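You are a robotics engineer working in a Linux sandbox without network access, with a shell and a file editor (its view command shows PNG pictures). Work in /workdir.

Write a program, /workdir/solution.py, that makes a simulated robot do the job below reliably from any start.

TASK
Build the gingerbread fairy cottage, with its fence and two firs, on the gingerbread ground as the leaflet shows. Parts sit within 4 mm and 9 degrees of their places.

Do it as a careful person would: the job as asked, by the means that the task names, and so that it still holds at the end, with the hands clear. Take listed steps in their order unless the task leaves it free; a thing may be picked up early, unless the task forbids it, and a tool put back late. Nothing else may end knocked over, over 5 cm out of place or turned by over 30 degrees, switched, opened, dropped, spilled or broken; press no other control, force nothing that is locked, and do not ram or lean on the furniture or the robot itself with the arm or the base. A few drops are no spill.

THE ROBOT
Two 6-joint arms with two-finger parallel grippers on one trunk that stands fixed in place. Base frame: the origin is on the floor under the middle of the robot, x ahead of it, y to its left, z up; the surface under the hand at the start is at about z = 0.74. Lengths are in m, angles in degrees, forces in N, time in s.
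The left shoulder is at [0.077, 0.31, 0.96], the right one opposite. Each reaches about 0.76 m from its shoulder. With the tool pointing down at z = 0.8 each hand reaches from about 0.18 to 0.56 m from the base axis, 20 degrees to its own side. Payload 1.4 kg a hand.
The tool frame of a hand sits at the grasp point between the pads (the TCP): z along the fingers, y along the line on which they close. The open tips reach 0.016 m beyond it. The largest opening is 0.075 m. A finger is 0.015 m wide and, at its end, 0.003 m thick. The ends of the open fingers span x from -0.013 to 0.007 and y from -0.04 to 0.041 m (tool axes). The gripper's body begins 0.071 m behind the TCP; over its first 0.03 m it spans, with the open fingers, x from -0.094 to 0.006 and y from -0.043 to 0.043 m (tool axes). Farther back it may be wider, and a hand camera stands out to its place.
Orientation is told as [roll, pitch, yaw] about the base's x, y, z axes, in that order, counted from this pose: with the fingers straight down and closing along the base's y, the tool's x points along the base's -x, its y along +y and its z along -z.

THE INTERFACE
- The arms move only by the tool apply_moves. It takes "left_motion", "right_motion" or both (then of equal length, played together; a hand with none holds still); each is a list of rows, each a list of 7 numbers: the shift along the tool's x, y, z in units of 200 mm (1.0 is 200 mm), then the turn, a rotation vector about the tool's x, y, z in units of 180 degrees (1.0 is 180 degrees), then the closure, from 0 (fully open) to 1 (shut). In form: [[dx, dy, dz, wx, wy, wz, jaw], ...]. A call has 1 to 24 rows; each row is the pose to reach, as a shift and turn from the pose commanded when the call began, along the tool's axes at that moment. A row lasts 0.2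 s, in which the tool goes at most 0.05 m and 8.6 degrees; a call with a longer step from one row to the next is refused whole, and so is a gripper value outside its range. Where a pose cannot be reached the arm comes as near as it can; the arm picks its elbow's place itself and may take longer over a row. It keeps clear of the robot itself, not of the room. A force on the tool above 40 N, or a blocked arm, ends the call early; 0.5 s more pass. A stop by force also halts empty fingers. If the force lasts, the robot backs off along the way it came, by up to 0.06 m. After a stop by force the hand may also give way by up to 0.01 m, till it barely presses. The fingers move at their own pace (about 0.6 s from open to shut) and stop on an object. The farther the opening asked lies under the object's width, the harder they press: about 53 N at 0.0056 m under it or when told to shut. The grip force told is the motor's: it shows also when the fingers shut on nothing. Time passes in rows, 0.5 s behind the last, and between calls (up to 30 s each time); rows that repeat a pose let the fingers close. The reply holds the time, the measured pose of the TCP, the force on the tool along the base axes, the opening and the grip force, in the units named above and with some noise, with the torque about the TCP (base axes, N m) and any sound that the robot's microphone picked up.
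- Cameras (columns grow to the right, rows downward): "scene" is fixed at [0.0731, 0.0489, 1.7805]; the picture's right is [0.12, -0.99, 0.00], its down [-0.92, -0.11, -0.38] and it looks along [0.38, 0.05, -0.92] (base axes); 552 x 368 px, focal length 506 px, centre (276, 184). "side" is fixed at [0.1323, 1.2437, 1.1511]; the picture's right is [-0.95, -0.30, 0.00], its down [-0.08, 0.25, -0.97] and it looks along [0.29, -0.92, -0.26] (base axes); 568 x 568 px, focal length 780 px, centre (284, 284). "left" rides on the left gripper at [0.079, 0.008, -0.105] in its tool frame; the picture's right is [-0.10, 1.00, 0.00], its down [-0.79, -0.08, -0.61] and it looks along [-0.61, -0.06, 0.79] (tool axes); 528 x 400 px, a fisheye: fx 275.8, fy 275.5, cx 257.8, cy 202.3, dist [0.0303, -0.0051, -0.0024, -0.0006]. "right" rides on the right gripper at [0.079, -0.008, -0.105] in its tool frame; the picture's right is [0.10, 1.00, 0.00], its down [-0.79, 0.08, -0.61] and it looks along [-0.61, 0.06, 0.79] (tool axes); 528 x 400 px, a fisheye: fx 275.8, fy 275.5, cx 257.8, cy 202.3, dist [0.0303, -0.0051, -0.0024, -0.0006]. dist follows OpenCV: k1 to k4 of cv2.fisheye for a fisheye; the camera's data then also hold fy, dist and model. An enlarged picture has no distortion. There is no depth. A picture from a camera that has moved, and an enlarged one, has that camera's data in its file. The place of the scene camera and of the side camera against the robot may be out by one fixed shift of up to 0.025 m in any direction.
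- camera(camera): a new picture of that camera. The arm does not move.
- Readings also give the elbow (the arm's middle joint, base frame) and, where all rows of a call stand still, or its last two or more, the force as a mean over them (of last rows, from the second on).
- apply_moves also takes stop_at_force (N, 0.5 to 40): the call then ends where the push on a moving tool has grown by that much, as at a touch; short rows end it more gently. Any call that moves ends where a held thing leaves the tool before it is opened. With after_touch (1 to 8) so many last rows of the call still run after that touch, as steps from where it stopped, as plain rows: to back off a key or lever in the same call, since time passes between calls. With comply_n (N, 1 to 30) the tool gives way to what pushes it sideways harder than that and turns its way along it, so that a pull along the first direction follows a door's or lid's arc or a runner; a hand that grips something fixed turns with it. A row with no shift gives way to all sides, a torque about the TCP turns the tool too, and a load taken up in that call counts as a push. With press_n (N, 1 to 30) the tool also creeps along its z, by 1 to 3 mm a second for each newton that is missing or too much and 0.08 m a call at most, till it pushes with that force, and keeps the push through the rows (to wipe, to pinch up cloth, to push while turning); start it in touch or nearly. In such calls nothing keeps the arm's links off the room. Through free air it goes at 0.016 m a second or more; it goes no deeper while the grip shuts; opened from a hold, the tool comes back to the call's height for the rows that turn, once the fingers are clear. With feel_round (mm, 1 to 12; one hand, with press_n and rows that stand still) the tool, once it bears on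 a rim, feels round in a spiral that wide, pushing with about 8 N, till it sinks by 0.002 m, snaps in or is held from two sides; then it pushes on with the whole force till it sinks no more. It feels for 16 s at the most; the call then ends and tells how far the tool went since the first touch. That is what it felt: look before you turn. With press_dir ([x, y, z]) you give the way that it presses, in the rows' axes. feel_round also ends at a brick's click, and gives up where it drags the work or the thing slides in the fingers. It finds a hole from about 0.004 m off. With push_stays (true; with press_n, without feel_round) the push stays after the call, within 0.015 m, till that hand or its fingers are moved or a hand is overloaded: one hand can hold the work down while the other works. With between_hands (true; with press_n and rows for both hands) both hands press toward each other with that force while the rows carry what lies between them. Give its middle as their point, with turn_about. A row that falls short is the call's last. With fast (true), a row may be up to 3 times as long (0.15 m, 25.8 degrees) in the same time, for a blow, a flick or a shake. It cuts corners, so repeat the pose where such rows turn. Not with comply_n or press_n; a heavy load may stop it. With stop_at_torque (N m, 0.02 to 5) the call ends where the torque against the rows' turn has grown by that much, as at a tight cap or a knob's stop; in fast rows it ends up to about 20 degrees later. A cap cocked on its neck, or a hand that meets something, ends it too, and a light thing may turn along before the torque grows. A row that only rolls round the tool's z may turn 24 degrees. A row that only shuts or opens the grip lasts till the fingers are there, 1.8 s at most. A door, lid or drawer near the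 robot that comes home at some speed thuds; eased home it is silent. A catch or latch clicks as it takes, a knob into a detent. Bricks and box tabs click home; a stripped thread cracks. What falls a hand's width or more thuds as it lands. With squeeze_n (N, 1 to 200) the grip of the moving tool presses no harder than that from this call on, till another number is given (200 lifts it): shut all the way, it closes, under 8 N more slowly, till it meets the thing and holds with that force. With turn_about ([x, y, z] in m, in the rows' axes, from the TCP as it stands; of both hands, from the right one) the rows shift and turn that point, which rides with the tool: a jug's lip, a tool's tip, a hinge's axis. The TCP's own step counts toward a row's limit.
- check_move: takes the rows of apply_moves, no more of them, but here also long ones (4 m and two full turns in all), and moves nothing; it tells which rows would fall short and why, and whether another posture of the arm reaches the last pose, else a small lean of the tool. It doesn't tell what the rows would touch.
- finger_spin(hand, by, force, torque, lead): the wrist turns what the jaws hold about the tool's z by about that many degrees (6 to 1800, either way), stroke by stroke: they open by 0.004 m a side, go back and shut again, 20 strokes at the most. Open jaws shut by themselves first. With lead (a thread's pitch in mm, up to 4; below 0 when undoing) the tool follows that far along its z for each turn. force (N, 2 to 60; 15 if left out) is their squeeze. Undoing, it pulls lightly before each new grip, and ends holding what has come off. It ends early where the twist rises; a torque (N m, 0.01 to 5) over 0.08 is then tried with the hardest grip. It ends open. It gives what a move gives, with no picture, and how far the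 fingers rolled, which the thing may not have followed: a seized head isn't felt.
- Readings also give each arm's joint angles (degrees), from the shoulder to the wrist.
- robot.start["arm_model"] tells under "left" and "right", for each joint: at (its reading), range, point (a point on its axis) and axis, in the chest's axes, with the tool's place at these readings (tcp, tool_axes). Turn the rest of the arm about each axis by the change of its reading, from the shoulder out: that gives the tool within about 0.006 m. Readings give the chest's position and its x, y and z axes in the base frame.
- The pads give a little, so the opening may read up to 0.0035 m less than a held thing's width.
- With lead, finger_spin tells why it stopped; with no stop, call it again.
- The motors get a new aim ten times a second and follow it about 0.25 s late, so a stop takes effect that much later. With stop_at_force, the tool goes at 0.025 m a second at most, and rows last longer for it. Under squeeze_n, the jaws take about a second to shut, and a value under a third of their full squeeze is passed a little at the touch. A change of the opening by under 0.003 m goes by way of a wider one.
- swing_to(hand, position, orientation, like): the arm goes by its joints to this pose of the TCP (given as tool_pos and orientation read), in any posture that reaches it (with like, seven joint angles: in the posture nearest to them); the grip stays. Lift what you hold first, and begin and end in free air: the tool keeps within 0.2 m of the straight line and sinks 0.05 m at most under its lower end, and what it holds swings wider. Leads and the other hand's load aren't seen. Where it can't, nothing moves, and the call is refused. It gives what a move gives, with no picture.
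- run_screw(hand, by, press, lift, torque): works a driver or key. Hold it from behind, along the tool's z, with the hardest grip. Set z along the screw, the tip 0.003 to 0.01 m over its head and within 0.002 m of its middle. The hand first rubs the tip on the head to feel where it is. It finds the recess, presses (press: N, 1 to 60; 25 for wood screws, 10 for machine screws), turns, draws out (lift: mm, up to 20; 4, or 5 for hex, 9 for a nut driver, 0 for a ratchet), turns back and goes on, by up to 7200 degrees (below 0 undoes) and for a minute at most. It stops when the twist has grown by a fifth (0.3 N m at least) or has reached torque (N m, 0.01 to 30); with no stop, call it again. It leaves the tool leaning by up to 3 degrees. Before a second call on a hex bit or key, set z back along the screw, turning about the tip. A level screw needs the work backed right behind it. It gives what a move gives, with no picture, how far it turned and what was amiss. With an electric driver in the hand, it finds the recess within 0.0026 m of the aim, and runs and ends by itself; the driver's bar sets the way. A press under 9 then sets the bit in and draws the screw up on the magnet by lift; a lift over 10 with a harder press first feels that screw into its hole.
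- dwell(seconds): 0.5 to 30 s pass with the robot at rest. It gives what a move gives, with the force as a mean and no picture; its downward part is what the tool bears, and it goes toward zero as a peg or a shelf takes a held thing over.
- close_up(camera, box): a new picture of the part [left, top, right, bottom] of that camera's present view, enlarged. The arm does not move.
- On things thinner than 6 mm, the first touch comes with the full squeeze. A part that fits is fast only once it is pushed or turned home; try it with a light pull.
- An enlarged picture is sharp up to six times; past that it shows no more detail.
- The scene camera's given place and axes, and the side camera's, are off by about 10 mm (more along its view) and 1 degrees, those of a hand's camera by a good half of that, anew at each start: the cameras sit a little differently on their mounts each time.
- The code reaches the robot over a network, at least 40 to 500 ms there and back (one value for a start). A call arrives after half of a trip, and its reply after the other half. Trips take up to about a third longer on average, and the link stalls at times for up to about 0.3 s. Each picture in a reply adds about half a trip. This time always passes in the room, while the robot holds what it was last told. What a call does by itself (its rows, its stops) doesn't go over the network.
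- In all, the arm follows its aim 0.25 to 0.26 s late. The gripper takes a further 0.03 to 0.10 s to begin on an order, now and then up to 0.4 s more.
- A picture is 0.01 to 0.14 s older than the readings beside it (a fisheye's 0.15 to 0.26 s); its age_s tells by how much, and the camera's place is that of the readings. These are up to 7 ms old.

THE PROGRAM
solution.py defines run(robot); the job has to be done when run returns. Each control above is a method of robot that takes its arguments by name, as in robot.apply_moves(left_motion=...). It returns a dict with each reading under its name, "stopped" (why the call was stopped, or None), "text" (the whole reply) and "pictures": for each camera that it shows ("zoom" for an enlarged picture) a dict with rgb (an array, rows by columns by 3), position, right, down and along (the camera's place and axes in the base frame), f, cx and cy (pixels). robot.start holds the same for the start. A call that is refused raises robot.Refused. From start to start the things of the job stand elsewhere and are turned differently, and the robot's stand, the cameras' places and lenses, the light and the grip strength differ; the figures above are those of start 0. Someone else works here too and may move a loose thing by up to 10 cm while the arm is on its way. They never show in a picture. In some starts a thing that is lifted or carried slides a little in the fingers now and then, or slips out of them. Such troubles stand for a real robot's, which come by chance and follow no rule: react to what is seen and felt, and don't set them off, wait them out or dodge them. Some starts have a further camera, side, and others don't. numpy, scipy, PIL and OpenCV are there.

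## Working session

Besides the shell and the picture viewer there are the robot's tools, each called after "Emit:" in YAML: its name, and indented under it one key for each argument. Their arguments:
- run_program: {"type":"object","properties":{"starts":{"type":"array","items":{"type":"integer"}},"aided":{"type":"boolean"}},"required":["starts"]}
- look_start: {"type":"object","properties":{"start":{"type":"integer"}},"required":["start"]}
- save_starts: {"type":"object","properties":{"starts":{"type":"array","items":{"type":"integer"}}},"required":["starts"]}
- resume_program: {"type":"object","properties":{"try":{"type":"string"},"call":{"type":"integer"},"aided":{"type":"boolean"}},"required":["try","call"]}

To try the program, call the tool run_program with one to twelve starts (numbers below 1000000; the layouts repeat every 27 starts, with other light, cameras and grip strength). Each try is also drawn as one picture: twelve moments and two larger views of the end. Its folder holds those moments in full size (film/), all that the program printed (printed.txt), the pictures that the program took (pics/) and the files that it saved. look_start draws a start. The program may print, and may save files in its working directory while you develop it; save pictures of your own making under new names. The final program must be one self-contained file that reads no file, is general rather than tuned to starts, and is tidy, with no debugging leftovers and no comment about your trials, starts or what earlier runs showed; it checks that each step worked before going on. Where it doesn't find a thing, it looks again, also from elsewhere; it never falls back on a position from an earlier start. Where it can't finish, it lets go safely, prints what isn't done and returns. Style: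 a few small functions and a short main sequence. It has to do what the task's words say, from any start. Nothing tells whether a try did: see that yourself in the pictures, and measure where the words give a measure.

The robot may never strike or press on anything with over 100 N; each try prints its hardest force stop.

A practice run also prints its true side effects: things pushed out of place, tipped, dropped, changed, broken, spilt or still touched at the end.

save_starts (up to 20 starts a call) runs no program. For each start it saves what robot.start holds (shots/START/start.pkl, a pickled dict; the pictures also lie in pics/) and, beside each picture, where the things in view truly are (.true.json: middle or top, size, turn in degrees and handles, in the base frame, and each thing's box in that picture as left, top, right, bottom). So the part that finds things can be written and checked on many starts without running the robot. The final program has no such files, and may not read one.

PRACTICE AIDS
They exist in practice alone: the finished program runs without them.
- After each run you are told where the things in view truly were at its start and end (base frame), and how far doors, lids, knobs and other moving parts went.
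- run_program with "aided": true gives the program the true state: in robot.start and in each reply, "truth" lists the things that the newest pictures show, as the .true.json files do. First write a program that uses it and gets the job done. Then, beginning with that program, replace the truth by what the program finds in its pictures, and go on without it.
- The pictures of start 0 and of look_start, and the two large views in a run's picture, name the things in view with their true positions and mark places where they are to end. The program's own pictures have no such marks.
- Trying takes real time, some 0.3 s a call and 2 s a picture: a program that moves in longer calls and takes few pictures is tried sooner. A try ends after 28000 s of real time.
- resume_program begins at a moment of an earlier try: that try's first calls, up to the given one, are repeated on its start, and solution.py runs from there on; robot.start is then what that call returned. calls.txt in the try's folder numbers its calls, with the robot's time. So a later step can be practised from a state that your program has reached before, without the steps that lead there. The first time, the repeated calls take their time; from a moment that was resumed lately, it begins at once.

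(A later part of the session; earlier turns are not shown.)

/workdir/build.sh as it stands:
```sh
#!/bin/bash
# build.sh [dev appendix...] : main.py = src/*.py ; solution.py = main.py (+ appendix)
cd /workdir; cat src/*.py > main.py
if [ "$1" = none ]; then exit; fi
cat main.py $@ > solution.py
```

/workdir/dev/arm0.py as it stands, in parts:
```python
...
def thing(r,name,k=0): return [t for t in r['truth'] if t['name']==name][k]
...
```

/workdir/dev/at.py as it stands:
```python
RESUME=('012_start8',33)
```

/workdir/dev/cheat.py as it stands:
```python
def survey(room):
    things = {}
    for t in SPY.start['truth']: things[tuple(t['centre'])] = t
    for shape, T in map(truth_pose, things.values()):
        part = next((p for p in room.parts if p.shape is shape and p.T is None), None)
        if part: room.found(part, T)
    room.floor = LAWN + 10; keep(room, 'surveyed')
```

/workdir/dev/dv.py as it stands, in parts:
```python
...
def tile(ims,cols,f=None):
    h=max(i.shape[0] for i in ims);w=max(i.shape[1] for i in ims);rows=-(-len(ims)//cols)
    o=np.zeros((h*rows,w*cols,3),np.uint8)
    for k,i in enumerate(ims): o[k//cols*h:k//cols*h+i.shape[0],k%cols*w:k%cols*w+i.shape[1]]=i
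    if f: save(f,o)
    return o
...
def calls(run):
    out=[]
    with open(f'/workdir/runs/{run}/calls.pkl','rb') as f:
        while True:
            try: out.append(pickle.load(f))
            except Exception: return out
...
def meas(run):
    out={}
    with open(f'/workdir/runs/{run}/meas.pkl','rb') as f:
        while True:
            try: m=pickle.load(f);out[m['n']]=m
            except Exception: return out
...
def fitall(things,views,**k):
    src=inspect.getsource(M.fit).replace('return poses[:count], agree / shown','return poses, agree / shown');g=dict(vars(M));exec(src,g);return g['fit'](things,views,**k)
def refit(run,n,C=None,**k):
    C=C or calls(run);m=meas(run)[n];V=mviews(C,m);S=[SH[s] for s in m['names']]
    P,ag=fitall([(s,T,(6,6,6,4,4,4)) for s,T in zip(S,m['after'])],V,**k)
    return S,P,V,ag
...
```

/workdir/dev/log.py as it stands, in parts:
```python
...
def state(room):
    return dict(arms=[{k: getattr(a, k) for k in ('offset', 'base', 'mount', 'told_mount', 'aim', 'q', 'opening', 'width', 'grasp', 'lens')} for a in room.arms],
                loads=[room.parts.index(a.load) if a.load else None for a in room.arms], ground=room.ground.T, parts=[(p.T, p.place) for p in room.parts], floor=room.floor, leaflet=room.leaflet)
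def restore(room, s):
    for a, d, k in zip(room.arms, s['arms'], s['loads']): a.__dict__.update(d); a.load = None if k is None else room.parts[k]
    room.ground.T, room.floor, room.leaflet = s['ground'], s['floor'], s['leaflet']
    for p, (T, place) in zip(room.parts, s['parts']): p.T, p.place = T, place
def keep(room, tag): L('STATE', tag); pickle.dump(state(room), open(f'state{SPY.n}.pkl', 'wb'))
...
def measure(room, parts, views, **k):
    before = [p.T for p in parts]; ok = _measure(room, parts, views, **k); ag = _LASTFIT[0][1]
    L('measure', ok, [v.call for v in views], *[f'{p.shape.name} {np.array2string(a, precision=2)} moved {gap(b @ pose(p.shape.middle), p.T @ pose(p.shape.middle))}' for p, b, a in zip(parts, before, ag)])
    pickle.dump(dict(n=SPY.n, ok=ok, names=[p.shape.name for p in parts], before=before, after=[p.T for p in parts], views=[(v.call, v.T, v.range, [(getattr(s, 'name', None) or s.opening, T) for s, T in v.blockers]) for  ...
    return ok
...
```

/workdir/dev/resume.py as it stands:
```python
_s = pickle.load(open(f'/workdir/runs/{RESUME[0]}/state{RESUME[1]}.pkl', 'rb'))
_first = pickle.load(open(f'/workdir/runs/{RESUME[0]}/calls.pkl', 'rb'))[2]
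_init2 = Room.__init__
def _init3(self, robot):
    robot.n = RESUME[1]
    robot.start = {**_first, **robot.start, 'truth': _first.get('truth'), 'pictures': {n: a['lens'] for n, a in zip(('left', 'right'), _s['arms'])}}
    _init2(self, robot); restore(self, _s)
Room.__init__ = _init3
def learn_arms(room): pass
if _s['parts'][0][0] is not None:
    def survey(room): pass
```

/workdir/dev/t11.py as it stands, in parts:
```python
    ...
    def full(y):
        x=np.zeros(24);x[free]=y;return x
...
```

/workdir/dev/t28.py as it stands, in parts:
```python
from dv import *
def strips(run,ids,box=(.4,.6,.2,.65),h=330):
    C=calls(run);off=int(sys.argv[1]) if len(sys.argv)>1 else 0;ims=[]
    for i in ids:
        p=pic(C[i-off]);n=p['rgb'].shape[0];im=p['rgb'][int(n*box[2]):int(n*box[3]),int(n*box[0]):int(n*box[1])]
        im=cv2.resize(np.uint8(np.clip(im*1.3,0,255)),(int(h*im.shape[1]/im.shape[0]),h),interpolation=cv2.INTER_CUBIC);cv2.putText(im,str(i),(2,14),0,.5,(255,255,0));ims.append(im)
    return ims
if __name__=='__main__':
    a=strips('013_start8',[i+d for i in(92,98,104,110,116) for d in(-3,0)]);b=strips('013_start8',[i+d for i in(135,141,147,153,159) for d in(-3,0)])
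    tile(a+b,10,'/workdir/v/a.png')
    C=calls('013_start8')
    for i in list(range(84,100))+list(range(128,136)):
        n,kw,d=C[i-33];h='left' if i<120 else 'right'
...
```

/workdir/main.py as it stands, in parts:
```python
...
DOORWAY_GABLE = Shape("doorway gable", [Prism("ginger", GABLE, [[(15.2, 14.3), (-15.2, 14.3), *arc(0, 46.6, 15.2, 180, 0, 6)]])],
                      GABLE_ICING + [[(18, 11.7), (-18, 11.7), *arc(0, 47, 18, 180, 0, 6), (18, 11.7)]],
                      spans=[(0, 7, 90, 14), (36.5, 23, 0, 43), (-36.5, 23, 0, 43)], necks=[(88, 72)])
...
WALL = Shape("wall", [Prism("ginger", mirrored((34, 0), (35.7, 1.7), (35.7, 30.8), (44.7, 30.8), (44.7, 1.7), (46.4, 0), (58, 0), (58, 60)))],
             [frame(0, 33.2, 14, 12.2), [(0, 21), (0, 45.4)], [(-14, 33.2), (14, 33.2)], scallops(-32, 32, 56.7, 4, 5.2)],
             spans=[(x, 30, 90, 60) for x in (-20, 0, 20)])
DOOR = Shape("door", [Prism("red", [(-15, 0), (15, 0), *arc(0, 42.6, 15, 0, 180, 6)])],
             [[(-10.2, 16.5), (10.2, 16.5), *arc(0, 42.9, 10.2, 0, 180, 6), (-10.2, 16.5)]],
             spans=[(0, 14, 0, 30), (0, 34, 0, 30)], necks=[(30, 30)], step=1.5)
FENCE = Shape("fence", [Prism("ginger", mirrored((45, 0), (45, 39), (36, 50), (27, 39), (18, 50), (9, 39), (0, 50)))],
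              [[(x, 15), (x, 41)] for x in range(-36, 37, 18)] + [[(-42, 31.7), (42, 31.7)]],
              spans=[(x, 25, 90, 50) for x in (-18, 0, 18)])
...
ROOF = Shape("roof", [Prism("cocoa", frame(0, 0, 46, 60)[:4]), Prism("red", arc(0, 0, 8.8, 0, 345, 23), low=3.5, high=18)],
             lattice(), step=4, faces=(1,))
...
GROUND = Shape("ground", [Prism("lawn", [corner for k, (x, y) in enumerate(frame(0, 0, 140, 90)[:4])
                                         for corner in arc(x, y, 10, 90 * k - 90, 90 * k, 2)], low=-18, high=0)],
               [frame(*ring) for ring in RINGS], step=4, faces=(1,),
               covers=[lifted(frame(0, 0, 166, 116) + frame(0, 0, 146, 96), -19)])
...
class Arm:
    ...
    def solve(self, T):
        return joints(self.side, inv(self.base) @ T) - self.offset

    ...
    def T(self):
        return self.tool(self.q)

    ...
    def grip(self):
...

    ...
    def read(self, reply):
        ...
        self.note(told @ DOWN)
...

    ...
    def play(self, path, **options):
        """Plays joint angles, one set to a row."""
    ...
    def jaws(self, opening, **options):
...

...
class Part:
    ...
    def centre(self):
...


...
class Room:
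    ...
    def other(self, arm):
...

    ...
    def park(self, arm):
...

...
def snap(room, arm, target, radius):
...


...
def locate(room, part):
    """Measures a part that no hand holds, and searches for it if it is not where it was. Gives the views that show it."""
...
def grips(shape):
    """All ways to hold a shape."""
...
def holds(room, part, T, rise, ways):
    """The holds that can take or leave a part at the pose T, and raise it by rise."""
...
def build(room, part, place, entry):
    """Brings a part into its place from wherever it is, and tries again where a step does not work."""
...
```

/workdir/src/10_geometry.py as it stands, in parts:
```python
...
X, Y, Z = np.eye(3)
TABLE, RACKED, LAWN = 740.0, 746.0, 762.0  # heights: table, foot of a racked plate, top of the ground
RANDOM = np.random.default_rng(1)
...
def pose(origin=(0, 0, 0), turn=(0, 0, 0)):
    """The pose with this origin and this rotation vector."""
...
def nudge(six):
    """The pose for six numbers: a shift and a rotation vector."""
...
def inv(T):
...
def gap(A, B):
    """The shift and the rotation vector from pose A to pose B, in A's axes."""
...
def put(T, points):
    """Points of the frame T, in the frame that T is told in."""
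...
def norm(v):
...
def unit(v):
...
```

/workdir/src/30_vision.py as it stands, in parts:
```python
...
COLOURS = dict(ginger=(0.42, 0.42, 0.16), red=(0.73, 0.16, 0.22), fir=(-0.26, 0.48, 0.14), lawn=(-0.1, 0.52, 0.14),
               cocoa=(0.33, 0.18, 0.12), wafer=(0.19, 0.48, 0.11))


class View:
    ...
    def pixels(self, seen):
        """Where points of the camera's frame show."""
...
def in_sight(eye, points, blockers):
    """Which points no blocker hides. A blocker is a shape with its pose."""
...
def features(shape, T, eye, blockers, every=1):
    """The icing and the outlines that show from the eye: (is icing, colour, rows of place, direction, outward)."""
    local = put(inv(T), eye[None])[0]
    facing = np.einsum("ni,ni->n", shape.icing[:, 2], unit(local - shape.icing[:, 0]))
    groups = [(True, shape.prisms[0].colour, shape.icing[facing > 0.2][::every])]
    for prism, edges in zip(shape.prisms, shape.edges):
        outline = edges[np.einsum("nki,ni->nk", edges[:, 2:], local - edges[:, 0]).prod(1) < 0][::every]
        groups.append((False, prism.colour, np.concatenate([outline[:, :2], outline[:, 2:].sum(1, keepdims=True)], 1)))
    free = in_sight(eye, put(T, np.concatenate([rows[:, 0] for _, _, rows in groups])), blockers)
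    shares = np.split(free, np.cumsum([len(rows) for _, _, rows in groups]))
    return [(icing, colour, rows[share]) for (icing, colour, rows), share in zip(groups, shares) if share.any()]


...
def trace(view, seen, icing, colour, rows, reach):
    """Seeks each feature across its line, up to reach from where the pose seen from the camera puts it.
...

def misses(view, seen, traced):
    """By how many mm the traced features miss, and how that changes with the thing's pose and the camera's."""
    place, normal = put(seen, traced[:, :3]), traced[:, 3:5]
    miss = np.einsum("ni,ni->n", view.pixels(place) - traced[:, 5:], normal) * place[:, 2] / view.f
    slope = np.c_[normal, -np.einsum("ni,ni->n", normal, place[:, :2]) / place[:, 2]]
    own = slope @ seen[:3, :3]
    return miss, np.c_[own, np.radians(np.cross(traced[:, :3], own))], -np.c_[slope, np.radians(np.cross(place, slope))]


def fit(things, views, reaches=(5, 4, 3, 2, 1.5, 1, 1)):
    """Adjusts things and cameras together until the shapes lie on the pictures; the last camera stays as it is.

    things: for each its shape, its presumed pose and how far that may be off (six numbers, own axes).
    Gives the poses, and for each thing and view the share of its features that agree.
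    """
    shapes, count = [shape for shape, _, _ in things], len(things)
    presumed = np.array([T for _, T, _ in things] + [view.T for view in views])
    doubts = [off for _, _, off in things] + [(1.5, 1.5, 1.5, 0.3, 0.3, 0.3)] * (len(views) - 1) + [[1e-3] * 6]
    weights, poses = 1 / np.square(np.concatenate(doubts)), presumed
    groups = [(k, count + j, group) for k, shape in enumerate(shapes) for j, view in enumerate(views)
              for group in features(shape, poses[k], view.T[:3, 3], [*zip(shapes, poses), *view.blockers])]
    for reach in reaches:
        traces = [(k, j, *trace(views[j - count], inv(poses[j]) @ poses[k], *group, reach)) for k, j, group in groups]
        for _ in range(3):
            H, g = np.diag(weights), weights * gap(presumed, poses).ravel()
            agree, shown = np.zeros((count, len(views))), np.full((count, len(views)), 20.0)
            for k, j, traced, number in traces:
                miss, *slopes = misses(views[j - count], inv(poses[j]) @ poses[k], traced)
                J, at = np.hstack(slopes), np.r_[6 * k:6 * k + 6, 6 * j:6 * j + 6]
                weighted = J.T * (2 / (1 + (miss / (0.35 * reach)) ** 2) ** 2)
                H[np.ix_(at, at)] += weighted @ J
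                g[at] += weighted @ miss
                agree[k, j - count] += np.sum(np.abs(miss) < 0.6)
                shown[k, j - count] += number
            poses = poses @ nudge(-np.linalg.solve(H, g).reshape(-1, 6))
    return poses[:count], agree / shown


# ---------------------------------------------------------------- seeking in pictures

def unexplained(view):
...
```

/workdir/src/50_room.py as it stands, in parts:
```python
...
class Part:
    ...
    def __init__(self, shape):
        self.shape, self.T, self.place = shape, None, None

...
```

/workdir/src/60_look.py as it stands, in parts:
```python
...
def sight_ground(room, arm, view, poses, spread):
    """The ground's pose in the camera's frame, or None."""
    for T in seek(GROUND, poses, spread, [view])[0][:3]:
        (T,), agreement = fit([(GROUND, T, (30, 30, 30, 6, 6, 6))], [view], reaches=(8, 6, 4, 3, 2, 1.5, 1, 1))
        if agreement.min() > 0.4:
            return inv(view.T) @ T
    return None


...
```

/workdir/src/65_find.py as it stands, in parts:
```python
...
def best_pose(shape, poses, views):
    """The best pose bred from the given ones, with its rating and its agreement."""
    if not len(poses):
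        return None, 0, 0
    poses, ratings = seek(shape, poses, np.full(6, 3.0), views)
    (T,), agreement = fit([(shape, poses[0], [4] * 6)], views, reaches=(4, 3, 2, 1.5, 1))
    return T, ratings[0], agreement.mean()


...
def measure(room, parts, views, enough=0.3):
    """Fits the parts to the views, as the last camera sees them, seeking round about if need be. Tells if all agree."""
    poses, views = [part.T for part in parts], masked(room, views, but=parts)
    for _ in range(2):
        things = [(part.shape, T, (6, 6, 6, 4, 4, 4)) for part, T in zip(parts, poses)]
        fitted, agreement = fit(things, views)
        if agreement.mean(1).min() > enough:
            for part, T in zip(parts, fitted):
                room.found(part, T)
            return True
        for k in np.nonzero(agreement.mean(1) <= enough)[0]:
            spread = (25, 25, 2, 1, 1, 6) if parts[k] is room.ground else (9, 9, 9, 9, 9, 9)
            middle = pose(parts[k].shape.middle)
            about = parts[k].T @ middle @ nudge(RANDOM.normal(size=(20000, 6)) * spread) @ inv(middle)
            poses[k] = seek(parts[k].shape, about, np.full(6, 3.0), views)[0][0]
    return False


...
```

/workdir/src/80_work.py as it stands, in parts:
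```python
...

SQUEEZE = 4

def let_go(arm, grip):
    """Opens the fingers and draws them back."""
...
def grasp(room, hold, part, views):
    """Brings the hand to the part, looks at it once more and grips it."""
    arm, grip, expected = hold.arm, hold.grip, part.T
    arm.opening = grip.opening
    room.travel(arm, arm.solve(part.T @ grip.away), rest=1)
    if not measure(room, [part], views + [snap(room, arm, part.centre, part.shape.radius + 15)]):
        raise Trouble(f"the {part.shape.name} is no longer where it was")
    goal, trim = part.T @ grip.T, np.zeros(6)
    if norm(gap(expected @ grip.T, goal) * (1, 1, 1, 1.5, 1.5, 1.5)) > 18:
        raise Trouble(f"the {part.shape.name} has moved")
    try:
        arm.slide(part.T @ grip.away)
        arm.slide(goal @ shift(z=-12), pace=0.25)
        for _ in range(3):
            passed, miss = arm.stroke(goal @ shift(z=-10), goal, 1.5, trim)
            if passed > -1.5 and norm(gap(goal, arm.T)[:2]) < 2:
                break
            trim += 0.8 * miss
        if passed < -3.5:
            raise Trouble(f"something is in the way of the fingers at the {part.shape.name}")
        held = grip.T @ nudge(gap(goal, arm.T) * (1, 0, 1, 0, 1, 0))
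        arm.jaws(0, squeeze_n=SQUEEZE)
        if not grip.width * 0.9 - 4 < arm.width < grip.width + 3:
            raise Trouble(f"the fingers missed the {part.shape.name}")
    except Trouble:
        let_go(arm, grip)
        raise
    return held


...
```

View /workdir/v/a.png

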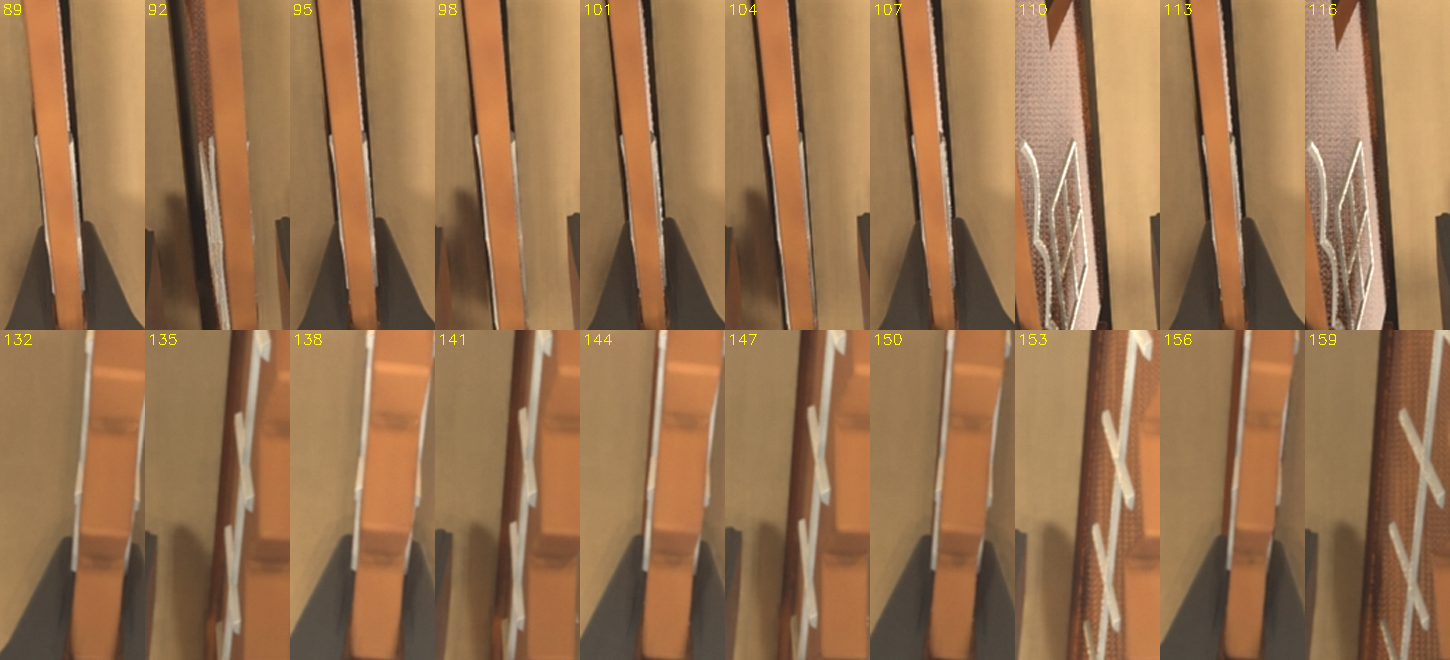

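```bash
cd /workdir; python3 - <<'E'
import re
s=open('src/80_work.py').read()
s=s.replace("arm.jaws(0, squeeze_n=SQUEEZE)","arm.jaws(grip.width - PINCH)").replace("SQUEEZE = 4","PINCH = 0.5")
open('src/80_work.py','w').write(s)
E
cat > dev/exp4.py <<'E'
def assemble(room):
    for shape, lo, hi, cap in ((WALL, 0, 8, 200), (FENCE, 0, 8, 200), (ROOF, 17, 19, 200), (DOORWAY_GABLE, 0, 8, 13), (DOOR, 0, 8, 13)):
        try:
            part = min((p for p in room.parts if p.shape is shape and p.T is not None), key=lambda p: p.centre[0])
            views = locate(room, part)
            hs = holds(room, part, part.T, 5, [g for g in grips(shape) if lo <= g.width <= hi])
            hold = min(hs, key=lambda h: h.cost + h.grip.cost); arm = hold.arm; other = room.other(arm)
            room.park(other); grasp(room, hold, part, views); out = f'{shape.name} {arm.width:.1f}:'
            for d in (0.5, 1.3, 2, 0.5, 2.7, 0.5, 3.4, 0.5):
                arm.jaws(hold.grip.width + 8); arm.jaws(hold.grip.width - d, squeeze_n=cap); out += f' {d}: {arm.width:.1f}({SPY.last[arm.name + "_finger_force"]:.0f})'
                if d > 1: arm.play([arm.aim] * 15); out += f'>{arm.width:.1f}({SPY.last[arm.name + "_finger_force"]:.0f})'
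                else: snap(room, arm, part.centre, part.shape.radius); out += f' #{SPY.n}'
            print(out); let_go(arm, hold.grip)
        except (Trouble, ValueError) as e: print(shape.name, e)
E
./build.sh dev/rec.py dev/log.py dev/at.py dev/resume.py dev/cheat.py dev/exp4.py; python3 -c "import solution"; rm -f log.txt meas.pkl
```

```text
(no output)
```

Emit:
resume_program:
  try: "runs/012_start8"
  call: 33
  aided: true

```text
start 8: the program ran to its end; ended at 303 s after 117 calls; force stops 0; side effects: hut front is still touched; picture: runs/014_start8/film.png
truly, at the start (base frame, m): gingerbread ground middle [0.476, 0.065, 0.751], turned -93.0 degrees; doorway gable middle [0.515, 0.381, 0.811], turned -100.0 degrees; window gable middle [0.564, 0.373, 0.811], turned -100.0 degrees; cottage door middle [0.476, -0.213, 0.775], turned -100.0 degrees; cottage fence middle [0.46, -0.308, 0.771], turned -100.0 degrees; cottage wall middle [0.412, 0.399, 0.776], turned -100.0 degrees; forked fir half middle [0.524, -0.231, 0.788], turned -100.0 degrees; pointed fir half middle [0.573, -0.239, 0.792], turned -100.0 degrees; cottage wall middle [0.461, 0.391, 0.776], turned -100.0 degrees; forked fir half middle [0.506, -0.333, 0.788], turned -100.0 degrees; pointed fir half middle [0.555, -0.342, 0.792], turned -100.0 degrees; cottage roof middle [0.284, 0.369, 0.76], turned -155.0 degrees; cottage roof middle [0.255, 0.217, 0.76], turned -176.0 degrees; wafer ridge roll middle [0.289, -0.143, 0.761], turned -78.0 degrees; moss brownie middle [0.338, -0.48, 0.758], turned -90.0 degrees; marble roof board middle [0.284, 0.331, 0.744], turned -91.0 degrees
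truly, at the end (base frame, m): gingerbread ground middle [0.476, 0.065, 0.751], turned -93.0 degrees; doorway gable middle [0.269, 0.473, 1.065], turned 0.0 degrees; window gable middle [0.563, 0.377, 0.811], turned -98.0 degrees; cottage door middle [0.519, -0.283, 0.761], turned -109.0 degrees; cottage fence middle [0.457, -0.309, 0.771], turned -100.0 degrees; cottage wall middle [0.408, 0.398, 0.776], turned -97.0 degrees; forked fir half middle [0.525, -0.231, 0.788], turned -99.0 degrees; pointed fir half middle [0.574, -0.24, 0.792], turned -100.0 degrees; cottage wall middle [0.459, 0.391, 0.776], turned -98.0 degrees; forked fir half middle [0.508, -0.334, 0.788], turned -100.0 degrees; pointed fir half middle [0.557, -0.342, 0.792], turned -100.0 degrees; cottage roof middle [0.284, 0.369, 0.76], turned -155.0 degrees; cottage roof middle [0.255, 0.217, 0.76], turned -176.0 degrees; wafer ridge roll middle [0.289, -0.143, 0.761], turned -78.0 degrees; moss brownie middle [0.338, -0.48, 0.758], turned -90.0 degrees; marble roof board middle [0.284, 0.331, 0.744], turned -91.0 degrees
wall 6.2: 0.5: 6.3(0) #47 1.3: 5.2(2)>5.2(2) 2: 4.9(4)>4.9(4) 0.5: 6.6(0) #56 2.7: 4.2(4)>4.2(5) 0.5: 6.8(0) #62 3.4: 4.2(6)>4.2(6) 0.5: 6.3(0) #68
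fence 7.2: 0.5: 5.9(1) #82 1.3: 5.9(0)>5.9(0) 2: 5.5(7)>5.5(7) 0.5: 6.7(0) #91 2.7: 5.3(9)>5.3(9) 0.5: 7.0(0) #97 3.4: 5.3(11)>5.3(10) 0.5: 6.5(0) #103
roof the left arm was stopped: stopped in row 1 (left hand): the held thing left the tool; the commanded pose is now the measured one
doorway gable the left arm was stopped: stopped in row 1 (left hand): the held thing left the tool; the commanded pose is now the measured one
door the right arm was stopped: stopped in row 3 (right hand): the held thing left the tool; the commanded pose is now the measured one
end t=302 calls=150 cpu=11 built=0
```

```bash
cd /workdir/dev; cat > t24.py <<'E'
from t28 import *
C=calls('014_start8')
a=strips('014_start8',[47,56,62,68],(.44,.58,.35,.62),400);b=strips('014_start8',[82,91,97,103],(.47,.61,.35,.62),400)
tile(a+b,8,'/workdir/v/a.png')
for i in list(range(110,151)):
    n,kw,d=C[i-33];h='left' if 'left_motion' in kw else 'right'
    if n=='apply_moves' and (d['stopped'] or len(kw[h+'_motion']) in(1,15)): print(i,kw.get('squeeze_n'),len(kw[h+'_motion']),round(75*(1-kw[h+'_motion'][0][6]),1),d['t'],d[h+'_width'],d[h+'_finger_force'],bool(d['stopped']),end=' | ')
E
python3 t24.py 33
```

```text
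114 None 1 17.5 234.2 0.0183 1.7 True | 116 None 1 33.0 236.5 0.0328 0.1 False | 118 None 15 33.0 242.7 0.0328 0.0 False | 120 None 15 22.0 248.4 0.0218 0.1 False | 126 None 1 6.5 260.0 0.0067 6.2 False | 127 None 1 15.0 261.2 0.0148 0.1 False | 128 13 1 6.5 262.5 0.0073 0.1 False | 130 None 1 15.0 264.2 0.0152 0.0 False | 131 13 1 5.7 265.9 0.0059 26.9 True | 135 None 15 5.7 275.8 0.0053 26.6 False | 136 None 15 22.0 280.2 0.0217 0.1 False | 142 None 1 6.5 291.2 0.0072 0.0 False | 143 None 1 15.0 292.2 0.0155 0.2 False | 144 13 1 6.5 293.4 0.0089 0.1 False | 146 None 1 15.0 295.2 0.0148 0.0 False | 147 13 1 5.7 296.6 0.0062 47.3 False | 148 None 15 5.7 297.9 0.0052 0.1 True | 
```

View /workdir/v/a.png

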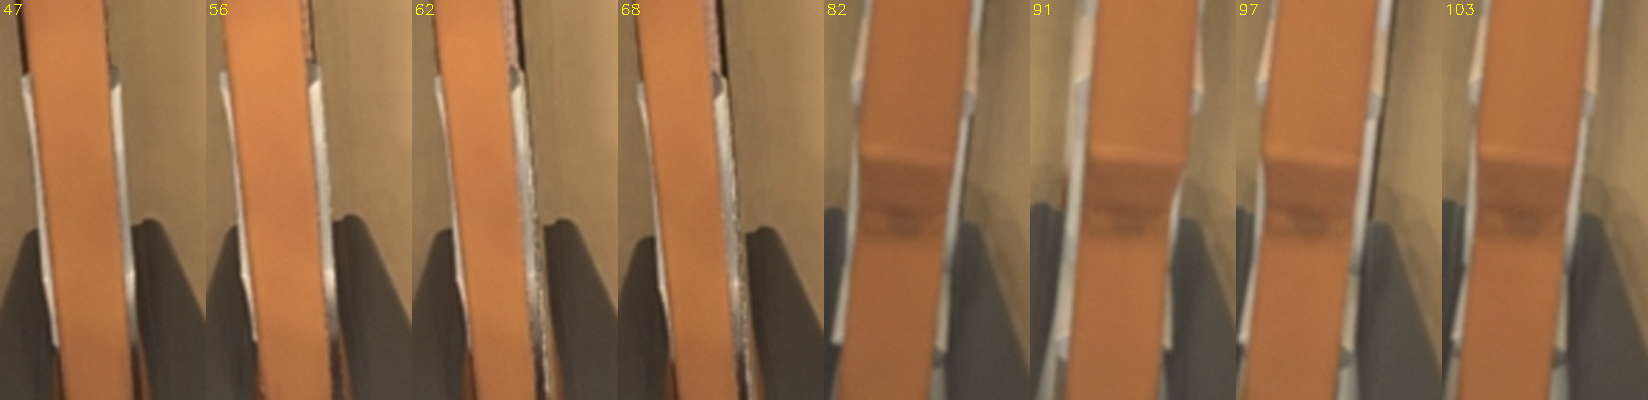

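```bash
cd /workdir
python3 - <<'E'
def sub(f,a,b):
    s=open(f).read();assert s.count(a)==1,(f,a,s.count(a));open(f,'w').write(s.replace(a,b))
f='src/10_geometry.py'
sub(f,"TABLE, RACKED, LAWN = 740.0, 746.0, 762.0  # heights: table, foot of a racked plate, top of the ground",
"TABLE, RACKED, RACK, LAWN = 740.0, 746.0, 758.0, 762.0  # heights: table, foot of a racked plate, a rack, the ground")
f='src/30_vision.py'
sub(f,"""    for prism, edges in zip(shape.prisms, shape.edges):
        outline = edges[np.einsum("nki,ni->nk", edges[:, 2:], local - edges[:, 0]).prod(1) < 0][::every]
        groups.append((False, prism.colour, np.concatenate([outline[:, :2], outline[:, 2:].sum(1, keepdims=True)], 1)))
    free = in_sight(eye, put(T, np.concatenate([rows[:, 0] for _, _, rows in groups])), blockers)
""","""    beads = shape.icing[facing > -0.02, 0][::every] - local
    for prism, edges in zip(shape.prisms, shape.edges):
        outline = edges[np.einsum("nki,ni->nk", edges[:, 2:], local - edges[:, 0]).prod(1) < 0][::every]
        rays = outline[:, 0] - local
        depth = unit(rays) @ beads.T
        outline = outline[~np.any((norm(beads) ** 2 - depth ** 2 < 2 ** 2) & (depth < norm(rays)[:, None]), 1)]
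        groups.append((False, prism.colour, np.concatenate([outline[:, :2], outline[:, 2:].sum(1, keepdims=True)], 1)))
    points = put(T, np.concatenate([rows[:, 0] for _, _, rows in groups]))
    standing = put(T, shape.cloud)[:, 2].max() > LAWN + 25
    free = in_sight(eye, points, blockers) & (points[:, 2] > (RACK + 1) * standing)
""")
sub(f,'''    """The icing and the outlines that show from the eye: (is icing, colour, rows of place, direction, outward)."""''',
'''    """The icing and the outlines that show from the eye: (is icing, colour, rows of place, direction, outward).

    Left out are outlines with icing in front of them, and a foot that may stand in a rack.
    """''')
s=open(f).read()
a=s.index("def misses(");b=s.index("# ---------------------------------------------------------------- seeking")
s=s[:a]+'''def misses(view, seen, traced):
    """By how many mm the traced features miss, and how that changes with the thing's pose and size and the camera's pose."""
    place, normal = put(seen, traced[:, :3]), traced[:, 3:5]
    miss = np.einsum("ni,ni->n", view.pixels(place) - traced[:, 5:], normal) * place[:, 2] / view.f
    slope = np.c_[normal, -np.einsum("ni,ni->n", normal, place[:, :2]) / place[:, 2]]
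    own = slope @ seen[:3, :3]
    turn = slope @ unit(seen[:3, :3].T).T
    return miss, np.c_[turn, np.radians(np.cross(traced[:, :3] * norm(seen[:3, :3].T), turn)), own * traced[:, :3],
                       -slope, -np.radians(np.cross(place, slope))]


def fit(things, views, reaches=(5, 4, 3, 2, 1.5, 1, 1)):
    """Adjusts things and cameras together until the shapes lie on the pictures; the last camera stays as it is.

    things: for each its shape, its presumed pose, how far that may be off (six numbers, own axes)
    and by what share it may be squashed along each axis.
    Gives the poses, and for each thing and view the share of its features that agree.
    """
    shapes, count = [thing[0] for thing in things], len(things)
    poses = presumed = np.array([thing[1] for thing in things] + [view.T for view in views])
    doubts = np.full((len(poses), 9), 1e-4)
    doubts[:count] += [np.r_[off, squash] for _, _, off, squash in things]
    doubts[count:-1, :6] = 1.5, 1.5, 1.5, 0.3, 0.3, 0.3
    strain = usual = -0.6 * doubts[:, 6:]
    groups = [(k, count + j, group) for k, shape in enumerate(shapes) for j, view in enumerate(views)
              for group in features(shape, poses[k], view.T[:3, 3], [*zip(shapes, poses), *view.blockers])]

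    def seen(k, j):
        return views[j - count], inv(poses[j]) @ poses[k] * np.exp([*strain[k], 0])

    for reach in reaches:
        traces = [(k, j, *trace(*seen(k, j), *group, reach)) for k, j, group in groups]
        for _ in range(3):
            H, g = np.diag(doubts.ravel() ** -2), (np.c_[gap(presumed, poses), strain - usual] / doubts ** 2).ravel()
            agree, shown = np.zeros((count, len(views))), np.full((count, len(views)), 20.0)
            for k, j, traced, number in traces:
                miss, J = misses(*seen(k, j), traced)
                at, weighted = np.r_[9 * k:9 * k + 9, 9 * j:9 * j + 6], J.T * (2 / (1 + (miss / (0.35 * reach)) ** 2) ** 2)
                H[np.ix_(at, at)] += weighted @ J
                g[at] += weighted @ miss
                agree[k, j - count] += np.sum(np.abs(miss) < 0.6)
                shown[k, j - count] += number
            change = -np.linalg.solve(H, g).reshape(-1, 9)
            poses, strain = poses @ nudge(change[:, :6]), strain + change[:, 6:]
    return poses[:count], agree / shown


'''+s[b:]
open(f,'w').write(s)
sub('src/60_look.py',"fit([(GROUND, T, (30, 30, 30, 6, 6, 6))]","fit([(GROUND, T, (30, 30, 30, 6, 6, 6), FIRM)]")
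sub('src/65_find.py',"fit([(shape, poses[0], [4] * 6)]","fit([(shape, poses[0], [4] * 6, FIRM)]")
sub('src/65_find.py',"(part.shape, T, (6, 6, 6, 4, 4, 4)) for","(part.shape, T, (6, 6, 6, 4, 4, 4), part.squash) for")
sub('src/30_vision.py',"               cocoa=(0.33, 0.18, 0.12), wafer=(0.19, 0.48, 0.11))\n","               cocoa=(0.33, 0.18, 0.12), wafer=(0.19, 0.48, 0.11))\nFIRM = np.zeros(3)  # the squash of a thing that no hand has gripped\n")
sub('src/50_room.py',"self.shape, self.T, self.place = shape, None, None","self.shape, self.T, self.place, self.squash = shape, None, None, FIRM")
sub('dev/log.py',"parts=[(p.T, p.place) for p in room.parts]","parts=[(p.T, p.place, p.squash) for p in room.parts]")
sub('dev/log.py',"for p, (T, place) in zip(room.parts, s['parts']): p.T, p.place = T, place","for p, e in zip(room.parts, s['parts']): p.T, p.place, p.squash = (*e, FIRM)[:3]")
sub('dev/log.py',"before=before,","before=before, squash=[p.squash for p in parts],")
sub('dev/dv.py',"'return poses, agree / shown'","'global STRAIN;STRAIN=strain;return poses, agree / shown'")
sub('dev/dv.py',"exec(src,g);return g['fit'](things,views,**k)","exec(src,g);r=g['fit'](things,views,**k);fitall.strain=g['STRAIN'];return r")
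sub('dev/dv.py',"(6,6,6,4,4,4)) for s,T in zip(S,m['after'])]","(6,6,6,4,4,4),q) for s,T,q in zip(S,m[at],m.get('squash',[(0,0,.25),FIRM]))]")
sub('dev/dv.py',"def refit(run,n,C=None,**k):","def refit(run,n,C=None,at='after',**k):")
E
./build.sh none; cd dev; cat > t24.py <<'E'
from dv import *
for run,ns in (('011_start0',(68,76,84,92,103)),('011_start8',(70,77,93,101,108,122,134,148,160))):
    C=calls(run);MS=meas(run)
    for n in ns:
        t=time.time();S,P,V,ag=refit(run,n,C,'before');t=time.time()-t;st=fitall.strain[0,2];m=MS[n]
        Q,ag1=fitall([(s,T,(6,6,6,4,4,4),q) for s,T,q in zip(S,P,[(0,0,.25),FIRM])],V[:1])
        print(n,S[0].name[:4],ag.ravel(),f't={7*np.exp(st):.1f}','vs old',gap(inv(m['after'][1])@m['after'][0],inv(P[1])@P[0]).round(1),'single',gap(inv(P[1])@P[0],inv(Q[1])@Q[0]).round(1),ag1[0],f'{t:.1f}s')
E
python3 t24.py
```

```text
68 door [0.79 0.5  0.76 0.82] t=4.9 vs old [-0.9 -0.8 -3.   0.3  3.6 -0.3] single [-0.1 -0.2 -0.3 -0.2 -0.1  0. ] [0.82] 0.4s
76 door [0.8  0.44 0.73 0.77] t=5.1 vs old [-0.8 -1.  -3.4  0.7  3.6 -0.4] single [-0.  -0.1 -0.2 -0.2 -0.2  0.1] [0.82] 0.3s
84 door [0.82 0.44 0.74 0.77] t=5.0 vs old [-0.8 -0.9 -3.5  1.   3.4 -0.4] single [-0.  -0.  -0.1 -0.2 -0.1  0.1] [0.84] 0.4s
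92 door [0.81 0.59 0.73 0.74] t=5.4 vs old [-0.8 -0.9 -3.7  1.5  2.7 -0.5] single [ 0.   0.   0.2 -0.2 -0.2  0.1] [0.83] 0.3s
103 door [0.81 0.48 0.63 0.76] t=4.4 vs old [-0.2 -0.9 -3.1  1.2  3.1 -0.3] single [-0.  -0.1 -0.4 -0.1 -0.   0. ] [0.8] 0.4s
70 door [0.62 0.88 0.73 0.85] t=5.0 vs old [ 1.1  1.5  2.3 -0.9  0.1 -0.2] single [-2.3 -2.1 -1.7  0.3  0.2 -0.5] [0.65] 0.3s
77 door [0.69 0.84 0.7  0.84] t=5.2 vs old [-0.7 -0.4  0.2  0.5  0.  -0.2] single [-1.2 -1.2 -0.8 -0.   0.  -0. ] [0.69] 0.4s
93 wind [0.6  0.78 0.72 0.8 ] t=4.6 vs old [ 0.5 -0.1 -1.2  1.   1.   0.4] single [ 0.2 -0.4  0.7 -0.1 -0.2  0. ] [0.68] 0.4s
101 wind [0.59 0.71 0.61 0.8 ] t=4.7 vs old [ 0.3 -0.2 -0.7  0.7  1.   0.4] single [-1.5  0.2 -0.5 -0.1 -0.5 -0.2] [0.66] 0.4s
108 wind [0.65 0.68 0.72 0.79] t=5.0 vs old [ 0.8 -0.2 -1.   0.9  0.7  0. ] single [ 0.7 -0.1  0.7 -0.3 -0.1 -0. ] [0.7] 0.4s
122 wall [0.56 0.55 0.74 0.75] t=4.7 vs old [ 0.  -0.   1.2  0.  -0.1  0. ] single [ 0.  -0.1 -2.3  1.  -0.4  0.1] [0.59] 0.4s
134 wall [0.62 0.48 0.6  0.73] t=5.0 vs old [-0.2  0.3 -1.7  2.5  0.8 -0.2] single [-0.2  0.2 -2.2  1.6  0.3  0.4] [0.63] 0.4s
148 wall [0.7  0.5  0.72 0.82] t=5.2 vs old [-0.2 -0.   0.9  0.  -0.   0. ] single [-0.1 -0.2 -1.9  0.1  0.1  0.1] [0.71] 0.3s
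160 wall [0.52 0.5  0.72 0.73] t=5.8 vs old [-0.2  0.4  0.6 -0.3 -0.1  0.4] single [-0.1 -0.1 -1.6  1.3  0.5  0.1] [0.5] 0.4s
```

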